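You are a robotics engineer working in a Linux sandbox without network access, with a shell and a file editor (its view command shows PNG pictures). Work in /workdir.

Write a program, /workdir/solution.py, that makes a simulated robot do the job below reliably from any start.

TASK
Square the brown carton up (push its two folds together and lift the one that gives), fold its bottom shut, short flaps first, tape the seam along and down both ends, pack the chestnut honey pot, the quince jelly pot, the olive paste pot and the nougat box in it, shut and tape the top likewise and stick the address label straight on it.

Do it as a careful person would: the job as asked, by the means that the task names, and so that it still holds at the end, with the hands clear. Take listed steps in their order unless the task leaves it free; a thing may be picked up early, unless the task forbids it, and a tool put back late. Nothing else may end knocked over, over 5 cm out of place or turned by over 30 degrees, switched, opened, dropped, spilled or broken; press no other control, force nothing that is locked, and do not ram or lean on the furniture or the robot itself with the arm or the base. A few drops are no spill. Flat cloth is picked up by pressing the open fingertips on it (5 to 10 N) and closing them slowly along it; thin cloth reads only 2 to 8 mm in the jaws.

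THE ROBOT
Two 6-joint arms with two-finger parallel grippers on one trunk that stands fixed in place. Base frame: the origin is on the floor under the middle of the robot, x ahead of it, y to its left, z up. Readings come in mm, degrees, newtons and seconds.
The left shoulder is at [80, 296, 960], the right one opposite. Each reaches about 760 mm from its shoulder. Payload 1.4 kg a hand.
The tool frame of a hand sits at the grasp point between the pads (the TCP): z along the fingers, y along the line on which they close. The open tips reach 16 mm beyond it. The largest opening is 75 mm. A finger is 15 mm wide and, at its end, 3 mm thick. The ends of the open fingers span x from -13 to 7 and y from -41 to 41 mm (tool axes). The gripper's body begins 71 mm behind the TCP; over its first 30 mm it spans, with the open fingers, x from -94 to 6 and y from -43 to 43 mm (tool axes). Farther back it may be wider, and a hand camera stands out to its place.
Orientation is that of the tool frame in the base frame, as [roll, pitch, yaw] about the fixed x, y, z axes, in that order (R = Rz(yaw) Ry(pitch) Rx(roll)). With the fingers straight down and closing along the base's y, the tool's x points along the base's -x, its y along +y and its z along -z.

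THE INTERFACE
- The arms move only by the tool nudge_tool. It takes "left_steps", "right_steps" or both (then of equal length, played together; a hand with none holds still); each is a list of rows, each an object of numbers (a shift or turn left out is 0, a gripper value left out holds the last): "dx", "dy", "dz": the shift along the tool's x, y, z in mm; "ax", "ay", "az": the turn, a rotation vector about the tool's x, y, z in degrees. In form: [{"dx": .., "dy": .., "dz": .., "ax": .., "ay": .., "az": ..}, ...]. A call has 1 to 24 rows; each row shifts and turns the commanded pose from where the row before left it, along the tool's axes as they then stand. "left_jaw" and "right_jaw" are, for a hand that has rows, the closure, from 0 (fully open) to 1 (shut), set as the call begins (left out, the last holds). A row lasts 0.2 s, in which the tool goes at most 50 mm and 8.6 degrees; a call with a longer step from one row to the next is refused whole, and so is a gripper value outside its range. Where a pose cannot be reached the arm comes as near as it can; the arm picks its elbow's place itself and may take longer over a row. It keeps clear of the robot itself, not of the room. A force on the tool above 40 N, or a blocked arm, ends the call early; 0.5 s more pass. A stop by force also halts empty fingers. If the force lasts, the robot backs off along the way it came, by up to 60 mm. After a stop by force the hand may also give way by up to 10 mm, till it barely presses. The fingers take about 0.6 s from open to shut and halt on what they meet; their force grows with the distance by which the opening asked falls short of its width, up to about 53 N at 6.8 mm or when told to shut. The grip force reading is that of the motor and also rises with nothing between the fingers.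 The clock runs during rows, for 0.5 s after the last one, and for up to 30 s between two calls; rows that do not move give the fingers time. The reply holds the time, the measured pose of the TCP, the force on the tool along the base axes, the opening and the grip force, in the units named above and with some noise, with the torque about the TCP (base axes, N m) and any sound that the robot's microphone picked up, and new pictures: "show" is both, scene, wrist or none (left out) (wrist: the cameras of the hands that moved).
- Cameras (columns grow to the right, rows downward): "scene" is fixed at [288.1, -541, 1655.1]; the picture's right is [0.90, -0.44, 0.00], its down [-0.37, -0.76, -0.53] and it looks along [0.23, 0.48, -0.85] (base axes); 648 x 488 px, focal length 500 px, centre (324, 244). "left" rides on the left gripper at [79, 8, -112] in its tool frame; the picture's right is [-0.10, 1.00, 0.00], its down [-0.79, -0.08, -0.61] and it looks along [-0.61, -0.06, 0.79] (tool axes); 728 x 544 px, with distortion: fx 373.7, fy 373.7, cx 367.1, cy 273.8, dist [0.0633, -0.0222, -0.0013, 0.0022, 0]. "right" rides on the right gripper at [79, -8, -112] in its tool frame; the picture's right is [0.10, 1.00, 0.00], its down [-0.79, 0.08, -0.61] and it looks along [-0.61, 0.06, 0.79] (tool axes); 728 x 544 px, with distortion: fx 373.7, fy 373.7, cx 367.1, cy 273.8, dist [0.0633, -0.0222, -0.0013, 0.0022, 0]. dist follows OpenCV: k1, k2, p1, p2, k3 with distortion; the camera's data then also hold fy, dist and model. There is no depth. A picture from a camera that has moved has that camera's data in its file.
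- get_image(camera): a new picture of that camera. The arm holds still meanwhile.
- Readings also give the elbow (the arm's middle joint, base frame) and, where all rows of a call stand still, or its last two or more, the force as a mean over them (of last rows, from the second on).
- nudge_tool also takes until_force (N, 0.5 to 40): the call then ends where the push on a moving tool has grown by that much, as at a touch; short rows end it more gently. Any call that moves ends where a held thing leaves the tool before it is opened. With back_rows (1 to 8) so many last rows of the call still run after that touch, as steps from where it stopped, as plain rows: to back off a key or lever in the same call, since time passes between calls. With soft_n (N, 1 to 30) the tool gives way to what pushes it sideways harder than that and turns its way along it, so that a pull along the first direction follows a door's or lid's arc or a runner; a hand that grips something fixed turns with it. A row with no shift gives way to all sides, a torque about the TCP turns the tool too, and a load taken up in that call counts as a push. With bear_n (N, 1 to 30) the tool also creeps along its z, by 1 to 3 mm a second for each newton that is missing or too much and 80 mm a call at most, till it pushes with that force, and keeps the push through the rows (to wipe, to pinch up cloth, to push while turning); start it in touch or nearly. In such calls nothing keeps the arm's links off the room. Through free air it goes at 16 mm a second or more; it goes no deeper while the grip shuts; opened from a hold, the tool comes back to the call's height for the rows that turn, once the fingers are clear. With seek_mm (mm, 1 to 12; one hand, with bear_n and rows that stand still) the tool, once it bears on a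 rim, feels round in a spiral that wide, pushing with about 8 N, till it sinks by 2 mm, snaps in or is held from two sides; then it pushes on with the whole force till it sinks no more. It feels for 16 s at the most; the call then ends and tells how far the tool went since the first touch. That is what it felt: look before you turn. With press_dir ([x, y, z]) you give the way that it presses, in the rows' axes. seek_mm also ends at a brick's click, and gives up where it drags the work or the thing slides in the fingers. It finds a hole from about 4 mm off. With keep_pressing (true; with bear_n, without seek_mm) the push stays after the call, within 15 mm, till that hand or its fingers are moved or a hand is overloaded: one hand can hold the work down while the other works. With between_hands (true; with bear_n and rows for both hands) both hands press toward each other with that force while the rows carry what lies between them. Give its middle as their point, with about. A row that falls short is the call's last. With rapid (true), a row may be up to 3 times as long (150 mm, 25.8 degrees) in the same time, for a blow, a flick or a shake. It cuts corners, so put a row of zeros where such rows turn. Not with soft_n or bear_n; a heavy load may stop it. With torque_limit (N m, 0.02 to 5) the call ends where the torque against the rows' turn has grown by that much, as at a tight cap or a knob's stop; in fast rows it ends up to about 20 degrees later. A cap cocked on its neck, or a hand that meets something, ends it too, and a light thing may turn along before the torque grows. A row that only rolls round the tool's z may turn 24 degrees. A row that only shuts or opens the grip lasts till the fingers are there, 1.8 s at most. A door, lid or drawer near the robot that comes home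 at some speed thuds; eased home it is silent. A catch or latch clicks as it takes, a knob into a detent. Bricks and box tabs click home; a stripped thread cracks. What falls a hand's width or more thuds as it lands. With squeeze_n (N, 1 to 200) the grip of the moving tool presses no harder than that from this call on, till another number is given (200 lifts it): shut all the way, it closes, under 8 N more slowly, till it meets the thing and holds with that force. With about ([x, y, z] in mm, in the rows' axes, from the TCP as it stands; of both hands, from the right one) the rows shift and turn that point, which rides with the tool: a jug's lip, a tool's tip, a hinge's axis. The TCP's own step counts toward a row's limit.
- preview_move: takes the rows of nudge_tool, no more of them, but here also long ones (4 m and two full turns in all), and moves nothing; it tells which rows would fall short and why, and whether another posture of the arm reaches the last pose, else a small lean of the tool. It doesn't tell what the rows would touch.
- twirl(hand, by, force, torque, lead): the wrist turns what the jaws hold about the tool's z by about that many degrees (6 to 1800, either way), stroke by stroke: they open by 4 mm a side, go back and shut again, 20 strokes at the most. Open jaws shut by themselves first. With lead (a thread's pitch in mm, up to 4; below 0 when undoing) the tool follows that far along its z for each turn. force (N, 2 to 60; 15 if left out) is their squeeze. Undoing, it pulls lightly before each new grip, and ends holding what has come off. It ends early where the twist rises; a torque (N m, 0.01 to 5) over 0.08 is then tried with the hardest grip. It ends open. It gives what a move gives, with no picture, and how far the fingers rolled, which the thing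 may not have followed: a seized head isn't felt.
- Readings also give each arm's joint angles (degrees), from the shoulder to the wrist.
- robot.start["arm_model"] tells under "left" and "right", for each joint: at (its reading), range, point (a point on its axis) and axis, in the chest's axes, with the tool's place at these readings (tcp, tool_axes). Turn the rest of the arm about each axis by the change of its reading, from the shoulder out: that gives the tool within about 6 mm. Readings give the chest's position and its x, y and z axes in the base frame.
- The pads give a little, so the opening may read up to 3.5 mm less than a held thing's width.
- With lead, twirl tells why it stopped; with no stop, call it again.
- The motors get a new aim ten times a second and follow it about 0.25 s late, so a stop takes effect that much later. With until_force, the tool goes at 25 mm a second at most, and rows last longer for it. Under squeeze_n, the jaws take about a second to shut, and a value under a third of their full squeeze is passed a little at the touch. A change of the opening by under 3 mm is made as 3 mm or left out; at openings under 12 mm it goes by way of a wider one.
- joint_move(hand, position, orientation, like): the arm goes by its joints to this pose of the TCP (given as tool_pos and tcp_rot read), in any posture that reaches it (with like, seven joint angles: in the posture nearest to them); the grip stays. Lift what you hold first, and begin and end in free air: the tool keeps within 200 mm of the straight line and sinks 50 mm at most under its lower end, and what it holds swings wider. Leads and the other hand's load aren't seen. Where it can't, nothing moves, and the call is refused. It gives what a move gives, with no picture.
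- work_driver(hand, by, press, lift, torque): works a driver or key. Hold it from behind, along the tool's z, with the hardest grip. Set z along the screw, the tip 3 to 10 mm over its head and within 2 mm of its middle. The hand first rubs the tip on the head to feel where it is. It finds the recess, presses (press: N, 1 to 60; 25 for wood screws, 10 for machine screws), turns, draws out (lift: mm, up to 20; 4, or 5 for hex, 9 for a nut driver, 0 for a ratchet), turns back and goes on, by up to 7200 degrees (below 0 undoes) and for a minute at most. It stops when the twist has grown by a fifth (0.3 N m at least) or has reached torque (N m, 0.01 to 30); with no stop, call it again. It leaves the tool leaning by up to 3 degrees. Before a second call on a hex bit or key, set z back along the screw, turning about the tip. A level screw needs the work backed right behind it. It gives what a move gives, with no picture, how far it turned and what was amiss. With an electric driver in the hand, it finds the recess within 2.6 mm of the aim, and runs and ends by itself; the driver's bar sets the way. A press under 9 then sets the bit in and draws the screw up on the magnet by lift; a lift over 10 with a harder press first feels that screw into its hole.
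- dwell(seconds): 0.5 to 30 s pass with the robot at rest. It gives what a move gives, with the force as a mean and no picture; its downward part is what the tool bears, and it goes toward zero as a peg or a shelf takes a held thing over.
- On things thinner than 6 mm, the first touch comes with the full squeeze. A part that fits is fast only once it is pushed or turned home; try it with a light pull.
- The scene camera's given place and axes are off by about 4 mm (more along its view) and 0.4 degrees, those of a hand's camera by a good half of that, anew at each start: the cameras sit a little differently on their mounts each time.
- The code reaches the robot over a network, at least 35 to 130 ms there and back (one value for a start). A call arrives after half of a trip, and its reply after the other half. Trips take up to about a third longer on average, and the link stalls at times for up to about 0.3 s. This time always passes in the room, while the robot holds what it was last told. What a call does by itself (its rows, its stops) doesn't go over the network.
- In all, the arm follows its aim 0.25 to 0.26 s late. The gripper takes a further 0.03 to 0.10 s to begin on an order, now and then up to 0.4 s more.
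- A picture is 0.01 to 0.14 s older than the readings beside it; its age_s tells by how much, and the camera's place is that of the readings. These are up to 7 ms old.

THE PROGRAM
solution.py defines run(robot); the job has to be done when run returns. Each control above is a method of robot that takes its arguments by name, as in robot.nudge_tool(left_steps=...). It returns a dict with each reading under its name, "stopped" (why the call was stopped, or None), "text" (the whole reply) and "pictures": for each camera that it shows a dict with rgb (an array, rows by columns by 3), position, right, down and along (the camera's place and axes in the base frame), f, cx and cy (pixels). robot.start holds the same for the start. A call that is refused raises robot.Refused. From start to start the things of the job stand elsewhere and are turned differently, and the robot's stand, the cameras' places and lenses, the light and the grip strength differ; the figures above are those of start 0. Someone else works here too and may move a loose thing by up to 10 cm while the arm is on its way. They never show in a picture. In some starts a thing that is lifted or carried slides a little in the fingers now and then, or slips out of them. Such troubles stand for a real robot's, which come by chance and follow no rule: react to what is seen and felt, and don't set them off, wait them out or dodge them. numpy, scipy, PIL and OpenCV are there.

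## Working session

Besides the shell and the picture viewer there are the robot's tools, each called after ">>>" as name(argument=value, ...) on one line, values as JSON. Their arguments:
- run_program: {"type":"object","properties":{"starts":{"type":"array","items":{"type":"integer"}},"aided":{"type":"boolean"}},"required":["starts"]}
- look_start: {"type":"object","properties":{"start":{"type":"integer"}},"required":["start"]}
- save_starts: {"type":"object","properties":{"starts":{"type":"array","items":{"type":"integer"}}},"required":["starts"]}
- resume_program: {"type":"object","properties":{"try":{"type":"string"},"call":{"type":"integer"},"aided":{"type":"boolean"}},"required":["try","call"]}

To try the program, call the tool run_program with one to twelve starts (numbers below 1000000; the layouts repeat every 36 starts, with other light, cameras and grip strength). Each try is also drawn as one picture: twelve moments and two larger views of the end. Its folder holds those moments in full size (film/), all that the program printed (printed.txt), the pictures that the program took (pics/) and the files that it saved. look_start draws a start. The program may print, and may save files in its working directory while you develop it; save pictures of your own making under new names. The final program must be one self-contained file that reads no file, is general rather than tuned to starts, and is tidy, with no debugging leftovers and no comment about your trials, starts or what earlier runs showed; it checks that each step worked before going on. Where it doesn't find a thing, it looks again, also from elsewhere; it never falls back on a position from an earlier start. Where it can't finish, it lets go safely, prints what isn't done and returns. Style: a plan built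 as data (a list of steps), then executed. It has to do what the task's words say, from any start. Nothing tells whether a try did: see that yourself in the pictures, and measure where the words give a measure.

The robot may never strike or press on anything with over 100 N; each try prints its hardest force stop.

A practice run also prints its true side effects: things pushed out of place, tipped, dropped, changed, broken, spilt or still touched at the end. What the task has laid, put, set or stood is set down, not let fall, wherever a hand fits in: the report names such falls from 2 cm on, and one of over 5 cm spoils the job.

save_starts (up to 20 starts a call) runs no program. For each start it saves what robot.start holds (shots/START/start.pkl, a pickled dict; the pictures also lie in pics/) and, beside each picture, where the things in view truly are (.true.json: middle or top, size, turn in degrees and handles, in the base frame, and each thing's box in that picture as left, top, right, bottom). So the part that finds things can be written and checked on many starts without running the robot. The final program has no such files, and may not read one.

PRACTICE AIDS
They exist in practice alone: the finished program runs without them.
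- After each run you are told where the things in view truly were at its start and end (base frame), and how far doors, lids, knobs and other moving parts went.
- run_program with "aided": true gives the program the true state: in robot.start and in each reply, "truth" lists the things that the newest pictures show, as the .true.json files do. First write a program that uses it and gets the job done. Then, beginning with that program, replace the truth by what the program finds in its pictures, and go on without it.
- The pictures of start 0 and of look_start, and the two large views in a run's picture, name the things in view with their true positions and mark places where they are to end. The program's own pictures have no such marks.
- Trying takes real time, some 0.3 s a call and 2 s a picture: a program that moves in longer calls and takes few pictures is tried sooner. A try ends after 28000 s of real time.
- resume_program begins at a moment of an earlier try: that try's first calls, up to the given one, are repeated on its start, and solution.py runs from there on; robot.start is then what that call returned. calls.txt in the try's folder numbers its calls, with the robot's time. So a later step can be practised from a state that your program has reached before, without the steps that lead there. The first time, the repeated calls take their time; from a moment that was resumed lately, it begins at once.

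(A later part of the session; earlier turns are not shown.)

```bash
cd /workdir && f(){ awk -v a="$2" -v b="$3" 'index($0,a){p=1} p{print} index($0,b)&&p{exit}' runs/$1/log.txt | sed 's/  */ /g; s/\[ /[/g' | cut -c1-140; }; f 088_start60 "#319 v" "[shortL]"; echo; f 088_start66 "[shortL] #328" "[shorts] #337"; echo; f 088_start56 "#260 v" "[shortL]"; ls runs/088_start60/pics | sed -n '1,200p' | awk -F_ '$1>=315 && $1<=340' | tr '\n' ' '; ls runs/088_start60/pics | wc -l
```

```text
 #319 v2 fit [392.4 -168.7 -144.2] o85 B[-2 30 -16 30] T[1 0 1 -1] q0.90/77
 [locked] #320 bB-15 fB-2 lB30 rB27 C[463,-121,851] y127 t90 lw84 bT1 lT-0
right [31.9 20.3 2.2] [379.4 -237.6 979.6] [34. 60.5 -72. ] [31.4 18.9 -93.1]
left [29.5 19.5 1.3] [306. -87. 950.5] [58.8 -13.5 -79.7] [35.8 -32.9 -87.4]
 off 0 [-6.6 1.8 -3.9] [2.5 -4.1 2. ]
 off 0 [-5.9 3.1 -3.6] [-0.5 1. -1.9]
 off 1 [-1.3 -4.1 1.3] [-0.9 0.6 1.3]
 off 2 [0.1 5. 1.2] [-2.3 3.3 3.2]
 off 3 [0. 5. 2.1] [-2.7 2.2 6.6]
 off 4 [-0.9 5.9 5.5] [-2.8 2.2 6.2]
 off 5 [-1.5 3.8 3.9] [-3.3 2.5 13.2]
 off 6 [-1.5 3. -0.3] [-3.8 6.7 18.7]
 off 7 [-0.7 3.6 -1.6] [-3.9 5.7 22.2]
 off 7 [-0. 3.1 -2.8] [-3.8 5.8 21.9]
 #336 v2 fit [398.4 -170.3 -143. ] o84 B[-2 31 -27 100] T[1 -1 0 1] q0.88/140
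 [shortL] #337 bB-27 fB-2 lB27 rB80 C[463,-125,851] y127 t90 lw85 bT0 fT2 rT-0

 [shortL] #328 bB-13 fB-1 lB61 rB114 C[507,-62,859] y123 t92 lw87 bT1 rT1
right [14.6 11.4 13. ] [404.2 -158.6 956. ] [4.5 39.1 -91.9] [16.2 9.7 -98.2]
 off 0 [-3. 1.6 1.3] [-3.9 -1.1 -1.8]
 off 0 [-3. 1.5 1.2] [-3.5 -1.5 -1.8]
 off 1 [7. -6. -10.2] [0.5 -4.1 12.8]
 off 2 [16.7 -1.2 5.5] [-3.1 -3.4 8.2]
 off 3 [5.4 0.6 10.2] [-1.4 -2.4 4.8]
 off 3 [2.6 0.9 10.7] [-0.1 -0.6 5.2]
 [shorts] #337 bB-30 fB-1 lB61 rB68 C[421,131,871] y172 t116 lw87 bT-109 fT1 rT0

 #260 v2 fit [417. -134.6 -143.3] o85 B[-1 30 -17 28] T[1 0 1 0] q0.96/95
 [locked] #261 bB-16 fB-2 lB30 rB27 C[481,-83,853] y128 t90 lw84 bT1 lT0
right [39.2 18.7 1.7] [390.2 -210. 978.3] [38.3 60.2 -70.1] [23.4 14.2 -96.2]
left [39.6 17.2 1.1] [387.4 -14.4 952. ] [24.3 -42.1 -87.4] [37.1 -70. -61. ]
 off 0 [-4.7 1.1 -2.4] [-1.3 1.5 -2.2]
 off 0 [-4. 0.8 -1.6] [-0.1 1.3 -1.9]
 off 1 [-0.6 -1.7 -0.5] [-0.1 0.4 2.2]
 off 2 [1.5 7.3 0.5] [-0.6 2.5 2. ]
 off 3 [-0.8 6.7 1.3] [-0.1 -1. 5.7]
 off 4 [-1.8 5.9 2.3] [-0.2 -1.6 6.8]
 off 5 [-2.3 4.9 2.4] [0.3 -2.1 6.9]
 off 6 [-4.4 1.9 -0.4] [0. -2.9 7. ]
 off 7 [-6.6 -0.1 -2.6] [-0.7 -0.6 11.6]
 off 7 [-4.8 1.3 -3.3] [2.8 -3.6 6.2]
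 #279 v3 fit [419. -131.3 -144.3] o86 B[0 30 -20 91] T[8 0 0 -1] q0.98/207
 [shortL] #280 bB-20 fB-2 lB27 rB83 C[480,-86,853] y125 t90 lw86 fT6 rT0
317_scene.json 317_scene.png 319_right.json 319_right.png 320_scene.json 320_scene.png 333_scene.json 333_scene.png 335_right.json 335_right.png 336_scene.json 336_scene.png 308
```

```bash
cd /workdir && cat > /tmp/m.py <<'E'
import sys,cv2,numpy as np,glob
# m.py out run:pic[:x0,y0,x1,y1] ...
ims=[]
for a in sys.argv[1:]:
    r,p,*c=a.split(':'); im=cv2.imread(glob.glob(f'/workdir/runs/{r}/pics/{p}*.png')[0] if '/' not in p else f'/workdir/runs/{r}/{p}')
    if c: x0,y0,x1,y1=map(int,c[0].split(',')); im=im[y0:y1,x0:x1]
    ims.append(cv2.resize(im,(560,420),interpolation=cv2.INTER_CUBIC))
n=2 if len(ims) in(2,4) else min(3,len(ims)); ims+=[ims[0]*0]*(-len(ims)%n)
cv2.imwrite('/workdir/v/m.png',np.vstack([np.hstack(ims[i:i+n]) for i in range(0,len(ims),n)]))
E
ls runs/088_start66/pics | awk -F_ '$1>=322 && $1<=337 && /png/' | tr '\n' ' '; python /tmp/m.py 088_start60:335_right:150,0,600,338 088_start60:336_scene:150,100,470,340 088_start66:327_scene:200,80,520,320 088_start66:336_scene:150,40,520,320
```

```text
Traceback (most recent call last):
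  File "/tmp/m.py", line 5, in <module>
    r,p,*c=a.split(':'); im=cv2.imread(glob.glob(f'/workdir/runs/{r}/pics/{p}*.png')[0] if '/' not in p else f'/workdir/runs/{r}/{p}')
                                       ~~~~~~~~~~~~~~~~~~~~~~~~~~~~~~~~~~~~~~~~~~~~~^^^
IndexError: list index out of range
```

View /workdir/v/m.png

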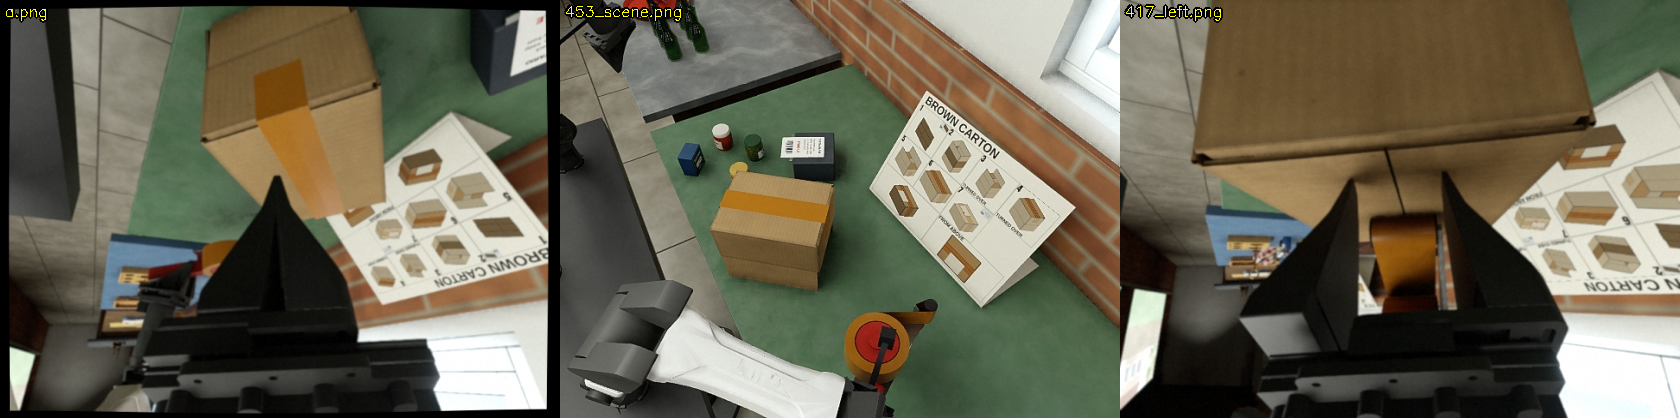

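```bash
cd /workdir; wc src/*.py; cat src/a_geom.py src/c_rig.py
```

```text
   315   1707  11708 src/a_geom.py
   232   1593  12871 src/b_vision.py
   410   2533  21639 src/c_rig.py
   178   1190   9125 src/d_carton.py
   143    961   6911 src/d_things.py
   278   1691  14209 src/e_job.py
   251   1686  14757 src/f_square.py
   259   1718  14845 src/g_flaps.py
   131    905   7665 src/h_goods.py
   178   1042   9285 src/i_tape.py
    79    505   4405 src/j_label.py
    38    189   1582 src/k_run.py
  2492  15720 129002 total
"""Square up, shut, tape, pack and label a carton with two arms. Lengths in mm, angles in degrees."""
import re
from contextlib import contextmanager, suppress

import cv2
import numpy as np
from scipy.ndimage import map_coordinates
from scipy.optimize import least_squares
from scipy.spatial.transform import Rotation

LEFT, RIGHT = 'left', 'right'
HANDS = (LEFT, RIGHT)
SIDE = {LEFT: -1.0, RIGHT: 1.0}
X, Y, Z = np.eye(3)
DOWN = np.diag([-1.0, 1.0, -1.0])
TABLE = 720.0


class Trouble(Exception):
    """A step could not be done."""


class NoRoom(Trouble):
    """No way was found to do a thing; nothing has moved yet."""


class Stopped(Trouble):
    """The robot ended a move early."""


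# ---------------------------------------------------------------- geometry

def vec(*values):
    return np.array(values, float)


def norm(v):
    return np.linalg.norm(v, axis=-1)


def unit(v):
    return np.asarray(v, float) / norm(v)[..., None]


def sin(angle):
    return np.sin(np.radians(angle))


def cos(angle):
    return np.cos(np.radians(angle))


def atan2(y, x):
    return np.degrees(np.arctan2(y, x))


def wrap(angle, period=360.0):
    return (angle + period / 2) % period - period / 2


def turn(rotvec):
    return Rotation.from_rotvec(np.array(rotvec, float), degrees=True).as_matrix()


def turn_of(matrix):
    return Rotation.from_matrix(matrix).as_rotvec(degrees=True)


def spin(axis, angle):
    """Rotation(s) about the x, y or z axis (0, 1, 2)."""
    i, j = (axis + 1) % 3, (axis + 2) % 3
    matrix = np.zeros(np.shape(angle) + (3, 3))
    matrix[..., axis, axis] = 1
    matrix[..., i, i] = matrix[..., j, j] = cos(angle)
    matrix[..., j, i] = sin(angle)
    matrix[..., i, j] = -sin(angle)
    return matrix


def axes(z, x=None, y=None):
    """The rotation with this z axis, and its x (or y) axis as near as can be to the given one."""
    z = unit(z)
    y = unit(np.cross(z, x)) if y is None else unit(np.cross(z, np.cross(y, z)))
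    return np.stack([np.cross(y, z), y, z], -1)


def pose(position=(0, 0, 0), rotation=np.eye(3)):
    position = np.asarray(position, float)
    matrix = np.zeros(np.broadcast_shapes(position.shape[:-1], rotation.shape[:-2]) + (4, 4))
    matrix[..., :3, :3], matrix[..., :3, 3], matrix[..., 3, 3] = rotation, position, 1
    return matrix


def inverse(frame):
    return np.linalg.inv(frame)


def place(frame, points):
    """Points of a frame in the coordinates that the frame is given in."""
    return np.asarray(points, float) @ frame[:3, :3].T + frame[:3, 3]


def shifted(frame, by):
    return pose(by) @ frame


def turned(frame, rotvec, about):
    return pose(about) @ pose(rotation=turn(rotvec)) @ pose(-np.asarray(about, float)) @ frame


def flat_pose(x, y, yaw, z=TABLE):
    return pose((x, y, z), spin(2, yaw))


def yaw_of(direction):
    return atan2(direction[1], direction[0])


def nudged(frame, change):
    """A frame shifted by change[:3] and turned on the spot by change[3:]."""
    return pose(frame[:3, 3] + change[:3], turn(change[3:]) @ frame[:3, :3])


def change_between(a, b):
    return np.r_[b[:3, 3] - a[:3, 3], turn_of(b[:3, :3] @ a[:3, :3].T)]


def partway(a, b, share):
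    return nudged(a, share * change_between(a, b))


def between(a, b, step=12.0, twist=4.0):
    """Poses along the straight way from a (left out) to b."""
    change = change_between(a, b)
    count = max(1, int(np.ceil(max(norm(change[:3]) / step, norm(change[3:]) / twist) - 1e-6)))
    return [nudged(a, change * k / count) for k in range(1, count + 1)]


CORNERS = np.array([[a, b, c] for a in (-1, 1) for b in (-1, 1) for c in (-1, 1)], float)
EDGES = np.array([(i, j) for i in range(8) for j in range(i) if i ^ j in (1, 2, 4)])


class Box:
    """A block, given by the frame at its middle and its size."""

    def __init__(self, frame, size):
        self.frame, self.half = frame, np.asarray(size, float) / 2

    def moved(self, frame):
        return type(self)(frame @ self.frame, 2 * self.half)

    def corners(self):
        return place(self.frame, CORNERS * self.half)

    def balls(self, radius):
        """Balls (x, y, z, radius) on a grid that fills the block."""
        inner = np.maximum(self.half - 0.6 * radius, 0)
        grid = np.meshgrid(*[np.linspace(-h, h, int(np.ceil(h / radius / 1.1)) + 1) for h in inner])
        middles = place(self.frame, np.reshape(grid, (3, -1)).T)
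        return np.c_[middles, np.full(len(middles), radius)]

    def distance(self, points):
        out = self.beyond((points - self.frame[..., None, :3, 3]) @ self.frame[..., :3, :3])
        return norm(np.maximum(out, 0)) + np.minimum(out.max(-1), 0)

    def beyond(self, local):
        return np.abs(local) - self.half


def drum(x, y, radius, levels, count=20):
    angles = np.arange(count) * 360 / count
    return np.array([(x + radius * cos(a), y + radius * sin(a), z) for a in angles for z in levels])


def apart(a, b, ways=drum(0, 0, 1, [0], 120).T):
    """How far two sets of points (..., n, 3) lie apart as seen from above; below 0 where they overlap."""
    return ((a @ ways).min(-2) - (b @ ways).max(-2)).max(-1)


class Drum(Box):
    """A cylinder about its own z axis."""

    def corners(self):
        return place(self.frame, drum(0, 0, self.half[0], (-self.half[2], self.half[2])))

    def beyond(self, local):
        return np.stack([norm(local[..., :2]), np.abs(local[..., 2])], -1) - self.half[1:]


class Balls:
    """Room that is kept free for an arm."""

    def __init__(self, middles, radii):
        self.middles, self.radii = middles.reshape(-1, 3), np.broadcast_to(radii, middles.shape[:-1]).ravel()

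    def distance(self, points):
        square = (points ** 2).sum(-1)[..., None] + (self.middles ** 2).sum(-1) - 2 * points @ self.middles.T
        return (np.sqrt(np.maximum(square, 0)) - self.radii).min(-1)


def in_turn(states):
    """Blocks that have a frame for each moment, from a list of blocks for each moment."""
    return [Box(np.array([box.frame for box in same]), 2 * same[0].half) for same in zip(*states)]


def block(x, y, z, frame=np.eye(4)):
    """The block that spans these ranges in a frame."""
    spans = np.array([x, y, z], float)
    return Box(frame @ pose(spans.mean(1)), np.abs(spans[:, 1] - spans[:, 0]))


# ---------------------------------------------------------------- the arms

LIMITS = np.array([[-148, 173], [-88, 118], [2, 175], [-88, 88], [2, 178], [-118, 118]], float)
UPPER_ARM, FOREARM, WRIST_DROP = 264.0, vec(245, 0, 60), 74.0
WRIST_TO_TOOL = vec(44, 0, 166.4)
TIP, TIP_HALF = vec(0, 0, 14), vec(7.5, 1.5, 2)
GIVE, STICK = 3.28 / vec(150, 150, 150, 18, 10, 10), vec(0.1, 0.25, 0.2, 1.1, 0.6, 0.55)
TRUNK = [block((-80, 160), (-432, 432), (818, 873)), block((-90, 0), (-45, 45), (0, 1700))]


def shoulder_axis(hand):
    return vec(60, -300 * SIDE[hand], 960)


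def chain(hand, q):
    """Tool frame, and the places along the arm from the shoulder to the wrist's motor."""
    q, side = np.asarray(q, float), SIDE[hand]
    base = spin(2, side * q[..., 0])
    shoulder = shoulder_axis(hand) + base @ (20 * X)
    elbow = shoulder + base @ spin(1, q[..., 1]) @ (UPPER_ARM * Z)
    forearm = base @ spin(1, q[..., 1] + q[..., 2] - 90)
    knee, joint = elbow + forearm @ (FOREARM * Z), elbow + forearm @ FOREARM
    wrist = base @ spin(1, q[..., 1] + q[..., 2] + q[..., 3] - 180)
    middle = joint - wrist @ (WRIST_DROP * Z)
    tool = wrist @ spin(0, side * (90 - q[..., 4])) @ DOWN @ spin(2, side * q[..., 5])
    motor = middle + wrist @ (58 * X)
    return pose(middle + tool @ WRIST_TO_TOOL, tool), (shoulder, elbow, knee, joint, middle, motor)


def forward(hand, q):
    return chain(hand, q)[0]


def solve(hand, frame):
    """Joint angles for tool frame(s), and the least room in degrees that a joint has left."""
    side, tool = SIDE[hand], frame[..., :3, :3]
    middle = frame[..., :3, 3] - tool @ WRIST_TO_TOOL - shoulder_axis(hand)
    heading = atan2(middle[..., 1], middle[..., 0])
    local = spin(2, -heading) @ tool
    lean = -np.degrees(np.arcsin(np.clip(local[..., 1, 2], -1, 1)))
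    pitch = wrap(atan2(local[..., 0, 2], local[..., 2, 2]) - 135) + 135
    rest = DOWN @ spin(0, lean) @ spin(1, 180 - pitch) @ local
    ahead = norm(middle[..., :2]) - 20 - WRIST_DROP * sin(pitch)
    up = middle[..., 2] - WRIST_DROP * cos(pitch)
    span, fore = np.hypot(ahead, up), norm(FOREARM)
    bend = (span ** 2 - UPPER_ARM ** 2 - fore ** 2) / (2 * UPPER_ARM * fore)
    elbow = np.degrees(np.arccos(np.clip(bend, -1, 1)))
    upper = atan2(ahead, up) - atan2(fore * sin(elbow), UPPER_ARM + fore * cos(elbow))
    elbow = elbow + atan2(FOREARM[2], FOREARM[0])
    q = np.stack([side * heading, upper, elbow, pitch - upper - elbow, 90 + side * lean,
                  side * atan2(rest[..., 1, 0], rest[..., 0, 0])], -1)
    room = np.minimum(q - LIMITS[:, 0], LIMITS[:, 1] - q).min(-1)
    return q, np.minimum(room, (0.975 - bend) * 200)


def sag(q):
    """How far play and give let the links hang below what the motors read."""
    forearm, wrist = q[..., 1] + q[..., 2] - 90, q[..., 1:4].sum(-1) - 180
    fourth = -sin(wrist) * (1.03 + 0.6 * sin(q[..., 4]))
    third = fourth + 5.04 * cos(forearm) + 1.5 * sin(forearm)
    torques = np.stack([0 * third, third + 8.29 * sin(q[..., 1]), third, fourth, 0.6 * cos(wrist) * cos(q[..., 4]),
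                        0 * third], -1)
    return torques * vec(0, .04, .04, .15, .42, 0) + np.tanh(torques / vec(1, 1, 1, .3, .3, 1)) * vec(0, .27, .1, .18, .15, 0)


def rates(hand, q, point):
    """How a point that rides on the tool shifts, and how the tool turns, for a degree of each joint."""
    frames = forward(hand, q + 1e-3 * np.eye(7, 6)) @ pose(point)
    return np.transpose([change_between(frames[6], frame) for frame in frames[:6]]) / 1e-3


def by_tip(point, rotation, tip=TIP):
    """The tool frame that has the fingertips, or another of its points, at this place."""
    return pose(point - (rotation @ np.asarray(tip, float)[..., None])[..., 0], rotation)


def touching(point, normal, rotation, width=0.0):
    """The tool frame whose fingertips just touch a face at this point; the normal points out of the face."""
    stand_off = np.abs((normal[..., None, :] @ rotation)[..., 0, :]) @ (TIP_HALF + width / 2 * Y)
    return by_tip(point + normal * stand_off[..., None], rotation)


def finger_balls(width):
    """Balls (x, y, z, radius) in the tool frame that cover the fingers."""
    shape = [(4, 1, 12, 4.5), (-4, 1, 12, 4.5), (-2, 2, 0, 8), (-7, 4, -15, 9), (-9, 7, -33, 12), (-27, 5, -33, 9),
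             (-10, 12, -55, 14), (-35, 12, -54, 14), (-60, 12, -58, 12), (-81, 12, -63, 11)]
    return np.array([(x, s * (y + width / 2), z, r) for x, y, z, r in shape for s in (-1, 1)])


def body_balls(hand):
    y = -8 * SIDE[hand]
    return np.array([(x, side, -83, 13) for x in (-82, -57, -31, -6) for side in (-32, 0, 32)]
                    + [(-44, 0, z, 30) for z in (-112, -138, -166)] + [(-80, 0, -105, 16), (88, y, -121, 17)]
                    + [(x, y, -126, 8) for x in (0, 18, 36, 54, 70)])


def arm_balls(hand, q, on_tool):
    """Middles (..., n, 3) and radii of balls over the arm's links and over what rides on the tool."""
    tool, (shoulder, elbow, knee, joint, middle, motor) = chain(hand, q)
    links = ([shoulder + (elbow - shoulder) * k for k in (0.5, 0.75, 1)]
             + [knee + (joint - knee) * k for k in (0.15, 0.4, 0.6, 0.8, 1)] + [(joint + middle) / 2, motor])
    riding = on_tool[:, :3] @ np.swapaxes(tool[..., :3, :3], -1, -2) + tool[..., None, :3, 3]
    radii = np.r_[[38, 38, 48, 44, 36, 36, 36, 40, 34, 33], on_tool[:, 3]]
    return np.concatenate([np.stack(links, -2), riding], -2), radii


# ---------------------------------------------------------------- the robot

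ARM_SPREAD = vec(.7, .7, .7, 2, 2, 2.5, 8, 5, 4, .3, .3, 2.5, 2, 3.5, .25, .25, .25)
SCENE_SPREAD = vec(3, 3, 4, .3, .3, .3)
MAY_TOUCH = np.repeat([24, 24, 14, 8, 3, 3, 0, 0, 0, 0], 2)


class Arm:
    """What is known of one arm. Its errors: joint zeros, shift and tilt of its base, shift and turn of its camera."""

    def __init__(self, hand, start):
        self.hand, self.taken_at = hand, None
        self.carry()
        self.note(start)
        self.aim = self.read
        self.given_mount = inverse(self.read) @ camera_frame(start['pictures'][hand])
        self.calibrate(np.zeros(len(ARM_SPREAD)))

    def carry(self, name=None, load=np.zeros((0, 4))):
        """Notes what rides with the tool, and balls that cover it in the tool's axes."""
        self.carried, self.load = name, load

    def unpack(self, errors):
        shoulder = shoulder_axis(self.hand)
        base = pose(shoulder + errors[6:9], turn([errors[9], errors[10] - 0.85, 0])) @ pose(-shoulder)
        return errors[:6], base, nudged(self.given_mount, errors[11:])

    def calibrate(self, errors):
        self.errors = errors
        self.offset, self.base, self.mount = self.unpack(errors)

    def note(self, reply):
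        rotation = Rotation.from_euler('xyz', reply[self.hand + '_tcp_rot'], degrees=True).as_matrix()
        self.read = pose(reply[self.hand + '_tool_pos'], rotation)
        self.width, self.force = reply[self.hand + '_width'], np.array(reply[self.hand + '_wrist_force'])

    def angles(self, read):
        """True joint angles at a tool frame as the robot reads it."""
        q = solve(self.hand, read)[0] + self.offset
        return q + sag(q)

    def reading(self, q):
        return forward(self.hand, q - sag(q - sag(q)) - self.offset)

    def forward(self, q):
        return self.base @ forward(self.hand, q)

    def camera(self, q_read, errors):
        offset, base, mount = self.unpack(errors)
        return base @ forward(self.hand, q_read + offset + sag(q_read + offset)) @ mount

    @property
    def q(self):
        return self.angles(self.read)

    @property
    def q_goal(self):
        return self.angles(self.aim)

    @property
    def tool(self):
        return self.forward(self.q)

    @property
    def goal(self):
        return self.forward(self.q_goal)

    @property
    def lag(self):
        return self.goal[:3, 3] - self.tool[:3, 3]

    def balls(self, q=None, width=None):
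        riding = [body_balls(self.hand), self.load, finger_balls(self.width if width is None else width)]
        middles, radii = arm_balls(self.hand, self.q if q is None else q, np.vstack(riding))
        return place(self.base, middles), radii

    def reach(self, frames):
        """True joint angles for tool frames, and the room that the joints have left."""
< truncated lines 410-490 >
... None, :] - middles[..., None, 3:10, :]) - radii[3:10]
        gap[..., load] = np.minimum(gap[..., load], forearm.min(-1))
        return (gap - radii).min(-1)

    def choose(self, hand, ways, cost, skip=(), width=None, work=None, margin=15.0, need=4.0, **others):
        """Of many ways (n, k, 4, 4) to do a thing, the cheapest that the hand can follow in the clear: its index."""
        q, room = self[hand].reach(ways)
        room = room.min(1)
        cost = cost + 3 * np.maximum(14 - room, 0) + 0.5 * np.maximum(np.abs(q[..., 4] - 90).max(1) - 50, 0)
        jumps = (np.abs(np.diff(q, axis=1)).max(-1) > 100) & (norm(np.diff(ways[..., :3, 3], axis=1)) < 80)
        order = np.argsort(cost)
        order = order[((room > 5) & ~jumps.any(1))[order]][:1500]
        best, least = None, np.inf
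        for part in np.array_split(order, len(order) // 30 + 1):
            if not len(part) or cost[part[0]] > least:
                break
            gap = self.clearance(hand, q[part], skip, width, work, **others).min(1)
            total = np.where(gap < need, np.inf, cost[part] + 3 * np.maximum(margin - gap, 0))
            if total.min() < least:
                best, least = part[total.argmin()], total.min()
                self.chosen = vec(room[best], gap[total.argmin()], least)
        if best is None:
            raise NoRoom(f'the {hand} hand has no room at {ways[0, 0, :3, 3].round()}')
        return best

    def joint_line(self, hand, a, b, step, twist):
        """Joint angles along the line from a (left out) to b, so close that each is one row's way."""
        frames = forward(hand, np.linspace(a, b, 9))
        shift = norm(np.diff(frames[:, :3, 3], axis=0)).max()
        angle = norm(turn_of(np.swapaxes(frames[:-1, :3, :3], 1, 2) @ frames[1:, :3, :3])).max()
        return np.linspace(a, b, max(1, int(np.ceil(8 * max(shift / step, angle / twist)))) + 1)[1:]

    def route(self, hand, goal, margin=22.0, skip=(), tries=250):
        """Joint angles of waypoints on a clear way to the goal; None if no way is found."""
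        arm = self[hand]
        ends = np.array([arm.q_goal, goal])
        tight = np.minimum(self.clearance(hand, ends, skip) - 2, margin)

        def clear(a, b):
            line = self.joint_line(hand, a, b, 15, 5)
            away = np.abs(line[:, None] - ends).max(-1)
            need = np.minimum(margin, (tight + np.maximum(away - 2, 0) * 0.8).min(-1))
            return (self.clearance(hand, line, skip) >= need).all()

        def shortcut(points):
            kept = [0]
            while kept[-1] < len(points) - 1:
                kept.append(next(k for k in range(len(points) - 1, kept[-1], -1)
                                 if k == kept[-1] + 1 or clear(points[kept[-1]], points[k])))
            return [points[k] for k in kept[1:]]
        if clear(*ends):
            return [goal]
        trees = [[[end]] for end in ends]
        for attempt in range(tries):
            side = attempt % 2
            branch = trees[side][self.random.integers(len(trees[side])) if attempt > 7 else 0]
            tool = arm.forward(branch[-1])
            back = self.random.uniform(20, 130) * unit(Z * self.random.uniform(0, 2) - tool[:3, 2]
                                                       + self.random.normal(0, 0.6, 3) * (attempt > 1))
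            point, room = arm.reach(shifted(tool, back))
            if room < 2 or attempt % 6 > 3:
                point = branch[-1] + self.random.uniform(0, 0.5) * (HOME - branch[-1]) + self.random.normal(0, 9, 6)
                point = np.clip(point, LIMITS[:, 0] + 8, LIMITS[:, 1] - 8)
            if clear(branch[-1], point):
                trees[side].append(branch + [point])
                for far in sorted(trees[1 - side], key=lambda b: norm(b[-1] - point))[:3]:
                    if clear(point, far[-1]):
                        halves = (trees[0][-1], far) if side == 0 else (far, trees[1][-1])
                        return shortcut(halves[0] + halves[1][::-1])
        return None

    # ---- moving

    def synchronise(self, hand):
        """Makes the commanded pose known by asking for the pose where the hand is."""
        arm = self[hand]
        arm.aim = arm.read
        angles = Rotation.from_matrix(arm.aim[:3, :3]).as_euler('xyz', degrees=True)
        with suppress(self.robot.Refused):
            arm.note(self.robot.joint_move(hand=hand, position=arm.aim[:3, 3].tolist(), orientation=angles.tolist(),
                                           like=np.insert(solve(hand, arm.aim)[0], 2, 0).tolist()))

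    def play(self, rows, jaws=(), hold=0, **options):
        """Runs the arms through true joint angles, a row each."""
        for hand, width in dict(jaws).items():
            options[hand + '_jaw'], self[hand].taken_at = float(np.clip(1 - width / 75, 0, 1)), None
        self.send({hand: [self[hand].reading(q) for q in line] for hand, line in rows.items()}, hold, options)

    def send(self, aims, hold, options):
        """Commands tool frames. It goes on where something that was not gripped has slid out between the fingers."""
        if any(aims.values()):
            aims = self.side_by_side(aims, {hand: self[hand].aim for hand in aims}, 48, 8.5)
        aims = {hand: [self[hand].aim, *frames] for hand, frames in aims.items()}
        aims = {hand: frames + frames[-1:] * hold for hand, frames in aims.items()}
        count = len(next(iter(aims.values()))) - 1
        for first in range(0, count, 24):
            steps = {hand + '_steps': [row_between(a, b) for a, b in zip(frames[first:first + 24], frames[first + 1:])]
                     for hand, frames in aims.items()}
            reply = self.reply = self.robot.nudge_tool(**steps, **options)
            self.heard += re.findall(r'\w+', ' '.join(re.findall(r'heard:(.*)', reply['text'])))
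            for arm in self.arms.values():
                arm.note(reply)
            for hand, frames in aims.items():
                self[hand].aim = frames[min(first + 24, count)]
            if reply['stopped'] or 'out of reach' in reply['text']:
                for hand in aims:
                    self.synchronise(hand)
                slid = re.search(r'row (\d+).*left the tool', reply['stopped'] or '')
                if not slid or any(self[hand].taken_at is not None for hand in aims):
                    raise Stopped(reply['stopped'] or 'an arm has fallen short')
                return self.send({hand: frames[first + int(slid[1]):] for hand, frames in aims.items()}, 0, options)

    def side_by_side(self, ways, starts, step, twist, least=1):
        """For each hand as many tool frames, a row apart, on straight lines through the frames of its way."""
        ways = {hand: [starts[hand]] + list(np.reshape(way, (-1, 4, 4))) for hand, way in ways.items()}
        frames = {hand: [] for hand in ways}
        for k in range(1, len(next(iter(ways.values())))):
            count = max(least * (k == 1), *(len(between(way[k - 1], way[k], step, twist)) for way in ways.values()))
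            for hand, way in ways.items():
                change = change_between(way[k - 1], way[k])
                frames[hand] += [nudged(way[k - 1], change * n / count) for n in range(1, count + 1)]
        return {hand: np.array(line) for hand, line in frames.items()}

    def joints(self, hand, frames):
        q, room = self[hand].reach(frames)
        if room.min() < 0:
            raise Trouble(f'the {hand} hand does not reach {frames[room.argmin()][:3, 3].round()}')
        return q

    def move(self, ways, step=20.0, twist=6.0, **options):
        """Moves hands in straight lines through tool frames, side by side; each hand has as many."""
        frames = self.side_by_side(ways, {hand: self[hand].goal for hand in ways}, step, twist)
        self.play({hand: self.joints(hand, line) for hand, line in frames.items()}, **options)

    def shift(self, hand, by, **options):
        self.move({hand: shifted(self[hand].goal, by)}, **options)

    def back_off(self, hand, distance):
        """Draws a hand back along its fingers, as far as it reaches."""
        frames = self[hand].goal @ pose(np.outer(np.linspace(0, -distance, 12), Z))
        self.move({hand: frames[np.cumprod(self[hand].reach(frames[1:])[1] > 0).sum()]})

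    def grip(self, hand, width, hold=3, **options):
        self.play({hand: []}, jaws={hand: width}, hold=hold, **options)

    def travel(self, hand, target, step=36.0, twist=8.0, margin=22.0, skip=(), **options):
        """Takes a hand to a tool frame or to joint angles, around what is in the way."""
        arm = self[hand]
        goal, room = (target, 0) if np.ndim(target) == 1 else arm.reach(target)
        if room < 0:
            raise Trouble(f'the {hand} hand does not reach {target[:3, 3].round()}')
        points = self.route(hand, goal, margin, skip) or self.route(hand, goal, margin / 3, skip, 800)
        if points is None:
            raise Trouble(f'no clear way for the {hand} hand')
        points = [arm.q_goal] + points
        self.play({hand: np.vstack([self.joint_line(hand, a, b, step, twist) for a, b in zip(points, points[1:])])}, **options)

    def settle(self, targets, within=1.5, rounds=2):
        """Takes out what is left between where the hands are and where they should be."""
        for _ in range(rounds):
            errors = {hand: change_between(self[hand].tool, target) for hand, target in targets.items()}
            if all(norm(e[:3]) < within and norm(e[3:]) < within / 2 for e in errors.values()):
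                break
            limit = vec(8, 8, 8, 2.5, 2.5, 2.5)
            self.move({hand: nudged(self[hand].goal, np.clip(0.8 * e, -limit, limit)) for hand, e in errors.items()})

    def guide(self, hand, point):
        """Begins to lead a point of the tool closely, from where it is now; see glide."""
        arm = self[hand]
        arm.point, arm.led, arm.bias, arm.slack, arm.push = point, arm.tool, arm.q_goal - arm.q, np.zeros(6), np.zeros(3)

    def glide(self, ways, forces=(), step=5.0, twist=3.0, **options):
        """Leads guided hands through tool frames, while they come to push with forces.

        The soft joints are led ahead by what the force and their friction take; what is still missed
        is learnt for the next stretch. Tells by how much each hand is off in the end.
        """
        forces = {hand: np.asarray(dict(forces).get(hand, 0 * Z), float) for hand in ways}
        rows, missed = {}, {}
        for hand, frames in self.side_by_side(ways, {hand: self[hand].led for hand in ways}, step, twist, 3).items():
            arm, line = self[hand], self.joints(hand, np.concatenate([[self[hand].led], frames]))
            rows[hand] = []
            for share, before, q in zip(np.linspace(0, 1, len(line))[1:], line, line[1:]):
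                arm.slack = np.clip(arm.slack + 2 * (q - before), -STICK, STICK)
                push = arm.push + (forces[hand] - arm.push) * share
                rows[hand].append(q + arm.bias + arm.slack + GIVE * (push @ rates(hand, q, arm.point)[:3]))
            arm.led, arm.push = frames[-1], forces[hand]
        self.play(rows, **options)
        for hand, force in forces.items():
            arm, weights = self[hand], vec(1, 1, 1, 3, 3, 3)
            missed[hand] = change_between(arm.tool @ pose(arm.point), arm.led @ pose(arm.point))
            free = missed[hand] - np.r_[force * (force @ missed[hand][:3]) / max(force @ force, 1e-6), 0, 0, 0]
            slopes = rates(hand, arm.q, arm.point) * weights[:, None]
            change = np.linalg.solve(slopes.T @ slopes + 0.5 * np.eye(6), slopes.T @ (free * weights))
            arm.bias = arm.bias + 0.7 * np.clip(change, -2.5, 2.5)
        return missed

    def feel(self, hand, frame, push, farthest=28.0, step=3.5):
        """Leads a guided hand on from a frame the way of a push, till it no longer follows. Tells how far it has got."""
        way, went = unit(push), []
        for depth in np.arange(0, farthest, step):
            went.append(depth - self.glide({hand: shifted(frame, depth * way)}, {hand: push})[hand][:3] @ way)
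            if len(went) > 2 and went[-1] - went[-3] < step and depth - went[-1] > 3:
                break
        print('   feel', np.array(went), self[hand].force @ way)
        return went[-1]

    def look(self, hand, target, direction=-Z, distance=350.0, roll=None, pixel=(367, 150), margin=30.0, firm=1.0):
        """A picture of the target from a clear place, as near as can be to the given line of sight."""
        arm, count = self[hand], 2500
        sight = unit(unit(direction) + self.random.normal(0, 1, (count, 3)) * self.random.uniform(0, 0.5, (count, 1)))
        far = distance * self.random.uniform(0.8, 1.3, count)
        own_sight = arm.mount[:3, :3] @ vec((pixel[0] - 367) / 374, (pixel[1] - 274) / 374, 1)
        rotation = axes(sight, self.random.normal(0, 1, (count, 3))) @ axes(own_sight, X).T
        q, room = arm.reach(pose(target - sight * far[:, None] - rotation @ arm.mount[:3, 3], rotation))
        cost = firm * np.degrees(np.arccos(np.clip(sight @ unit(direction), -1, 1))) + 40 * np.abs(np.log(far / distance))
        cost += 0.04 * np.abs(q - arm.q).sum(1) if roll is None else 0.3 * np.abs(q[:, 5] - roll)
        order = [k for k in np.argsort(cost) if room[k] > 6 and 25 < q[k, 4] < 155][:150]
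        free = [k for k, gap in zip(order, self.clearance(hand, q[order])) if gap > margin] if order else []
        for k in free[:4]:
            if self.route(hand, q[k], tries=60) is not None:
                self.travel(hand, q[k], hold=2)
                return self.picture(hand)
        return None

    def tour(self, hand, target, count):
        """Pictures of the target from postures that differ as much as can be."""
        arm, views = self[hand], []
        q = self.random.uniform([-60, -30, 20, -70, 35, -110], [100, 90, 165, 80, 145, 110], (120000, 6))
        camera = arm.forward(q) @ arm.mount
        seen = np.einsum('nij,ni->nj', camera[:, :3, :3], target - camera[:, :3, 3])
        across, down = (seen[:, :2] / np.maximum(seen[:, 2:], 1)).T
        steep = camera[:, 2, 3] - target[2] > 0.6 * norm(seen)
        q = q[steep & (seen[:, 2] > 220) & (norm(seen) < 520) & (np.abs(across) < 0.3) & (np.abs(down + 0.27) < 0.15)]
        q = q[self.clearance(hand, q) > 28]
        picked = list(q[:1])
        while 0 < len(picked) < min(count, len(q)):
            picked.append(q[norm((q[:, None] - picked) * vec(1, 1.3, 1.3, 1, .8, .5)).min(1).argmax()])
        while picked:
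            goal = picked.pop(int(norm(picked - arm.q).argmin()))
            if self.route(hand, goal, tries=60) is not None:
                self.travel(hand, goal, hold=2)
                views.append(self.picture(hand))
        return views

    def park(self, hand, **options):
        self.travel(hand, HOME, **options)


HOME = vec(-25, -15, 110, 72, 90, 0)
```

```bash
cd /workdir; sed -n 78,165p src/c_rig.py
```

```text
    def reach(self, frames):
        """True joint angles for tool frames, and the room that the joints have left."""
        q, room = solve(self.hand, inverse(self.base) @ frames)
        return q, np.minimum(room, np.minimum(q - self.offset - LIMITS[:, 0], LIMITS[:, 1] - q + self.offset).min(-1))


def row_between(a, b):
    step = inverse(a) @ b
    numbers = np.r_[step[:3, 3], turn_of(step[:3, :3])]
    return {key: round(float(n), 4) for key, n in zip(('dx', 'dy', 'dz', 'ax', 'ay', 'az'), numbers)}


class Rig:
    """Moves the arms, takes pictures and keeps the blocks that stand for the things around."""

    def __init__(self, robot):
        self.robot, self.random = robot, np.random.default_rng(0)
        self.arms = {hand: Arm(hand, robot.start) for hand in HANDS}
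        self.casts = {name: colour_cast(picture['rgb']) for name, picture in robot.start['pictures'].items()}
        self.scene_error = np.zeros(6)
        self.things, self.heard = {}, []

    def __getitem__(self, hand):
        return self.arms[hand]

    # ---- seeing

    def picture(self, camera):
        view = View(camera, self.robot.get_image(camera=camera)['pictures'][camera], self.casts[camera])
        if camera in HANDS:
            arm = self[camera]
            view.q = solve(camera, view.read @ inverse(arm.given_mount))[0]
            view.hidden |= view.outline(own_hand_parts(arm.width), arm.mount, grow=8)
        view.frame = self.camera_pose(view)
        for hand in HANDS:
            if hand != camera:
                view.hide_balls(*self[hand].balls())
        view.hidden |= view.outline([box.corners() for box in TRUNK[:1]], grow=2) * (view.frame[0, 3] < 400)
        return view

    def camera_pose(self, view, errors=None):
        """A camera's true frame, given the errors of the left arm, the right arm and the scene camera."""
        errors = np.r_[self[LEFT].errors, self[RIGHT].errors, self.scene_error] if errors is None else errors
        if view.q is None:
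            return nudged(view.read, errors[-6:])
        return self[view.camera].camera(view.q, errors[:-6].reshape(2, -1)[HANDS.index(view.camera)])

    # ---- keeping clear

    @contextmanager
    def keeping_free(self, room):
        """For a while, ways keep out of this room too."""
        self.things['free'] = room
        try:
            yield
        finally:
            del self.things['free']

    def clearance(self, hand, q, skip=(), width=None, work=None, other=None, apart=8.0):
        """Least distance from an arm at q (..., 6) to the things, the table, the trunk and the other arm.

        work: blocks that the fingertips may touch; then they may touch the table too.
        """
        middles, radii = self[hand].balls(q, width)
        gap = middles[..., 2] - TABLE
        if work is not None:
            for box in work:
                gap = np.minimum(gap, box.distance(middles))
            gap[..., -len(MAY_TOUCH):] += MAY_TOUCH
        for name, boxes in [('trunk', TRUNK), *self.things.items()]:
            if name not in (*skip, self[LEFT].carried, self[RIGHT].carried):
                for box in boxes:
                    gap = np.minimum(gap, box.distance(middles))
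        if 'other' not in skip:
            theirs, their_radii = self[LEFT if hand == RIGHT else RIGHT].balls(other)
            square = ((middles ** 2).sum(-1)[..., None] + (theirs ** 2).sum(-1)[..., None, :]
                      - 2 * middles @ np.swapaxes(theirs, -1, -2))
            gap = np.minimum(gap, (np.sqrt(np.maximum(square, 0)) - their_radii).min(-1) - apart)
        own = norm(middles[..., 10:, None, :] - middles[..., None, :3, :]) - radii[:3]
        base = norm(middles[..., 10:, :] - shoulder_axis(hand) + 20 * Z) - 70
        gap[..., 10:] = np.minimum(gap[..., 10:], np.minimum(own.min(-1), base))
        load = slice(-len(MAY_TOUCH) - len(self[hand].load), -len(MAY_TOUCH))
        forearm = norm(middles[..., load, None, :] - middles[..., None, 3:10, :]) - radii[3:10]
        gap[..., load] = np.minimum(gap[..., load], forearm.min(-1))
        return (gap - radii).min(-1)

    def choose(self, hand, ways, cost, skip=(), width=None, work=None, margin=15.0, need=4.0, **others):
```

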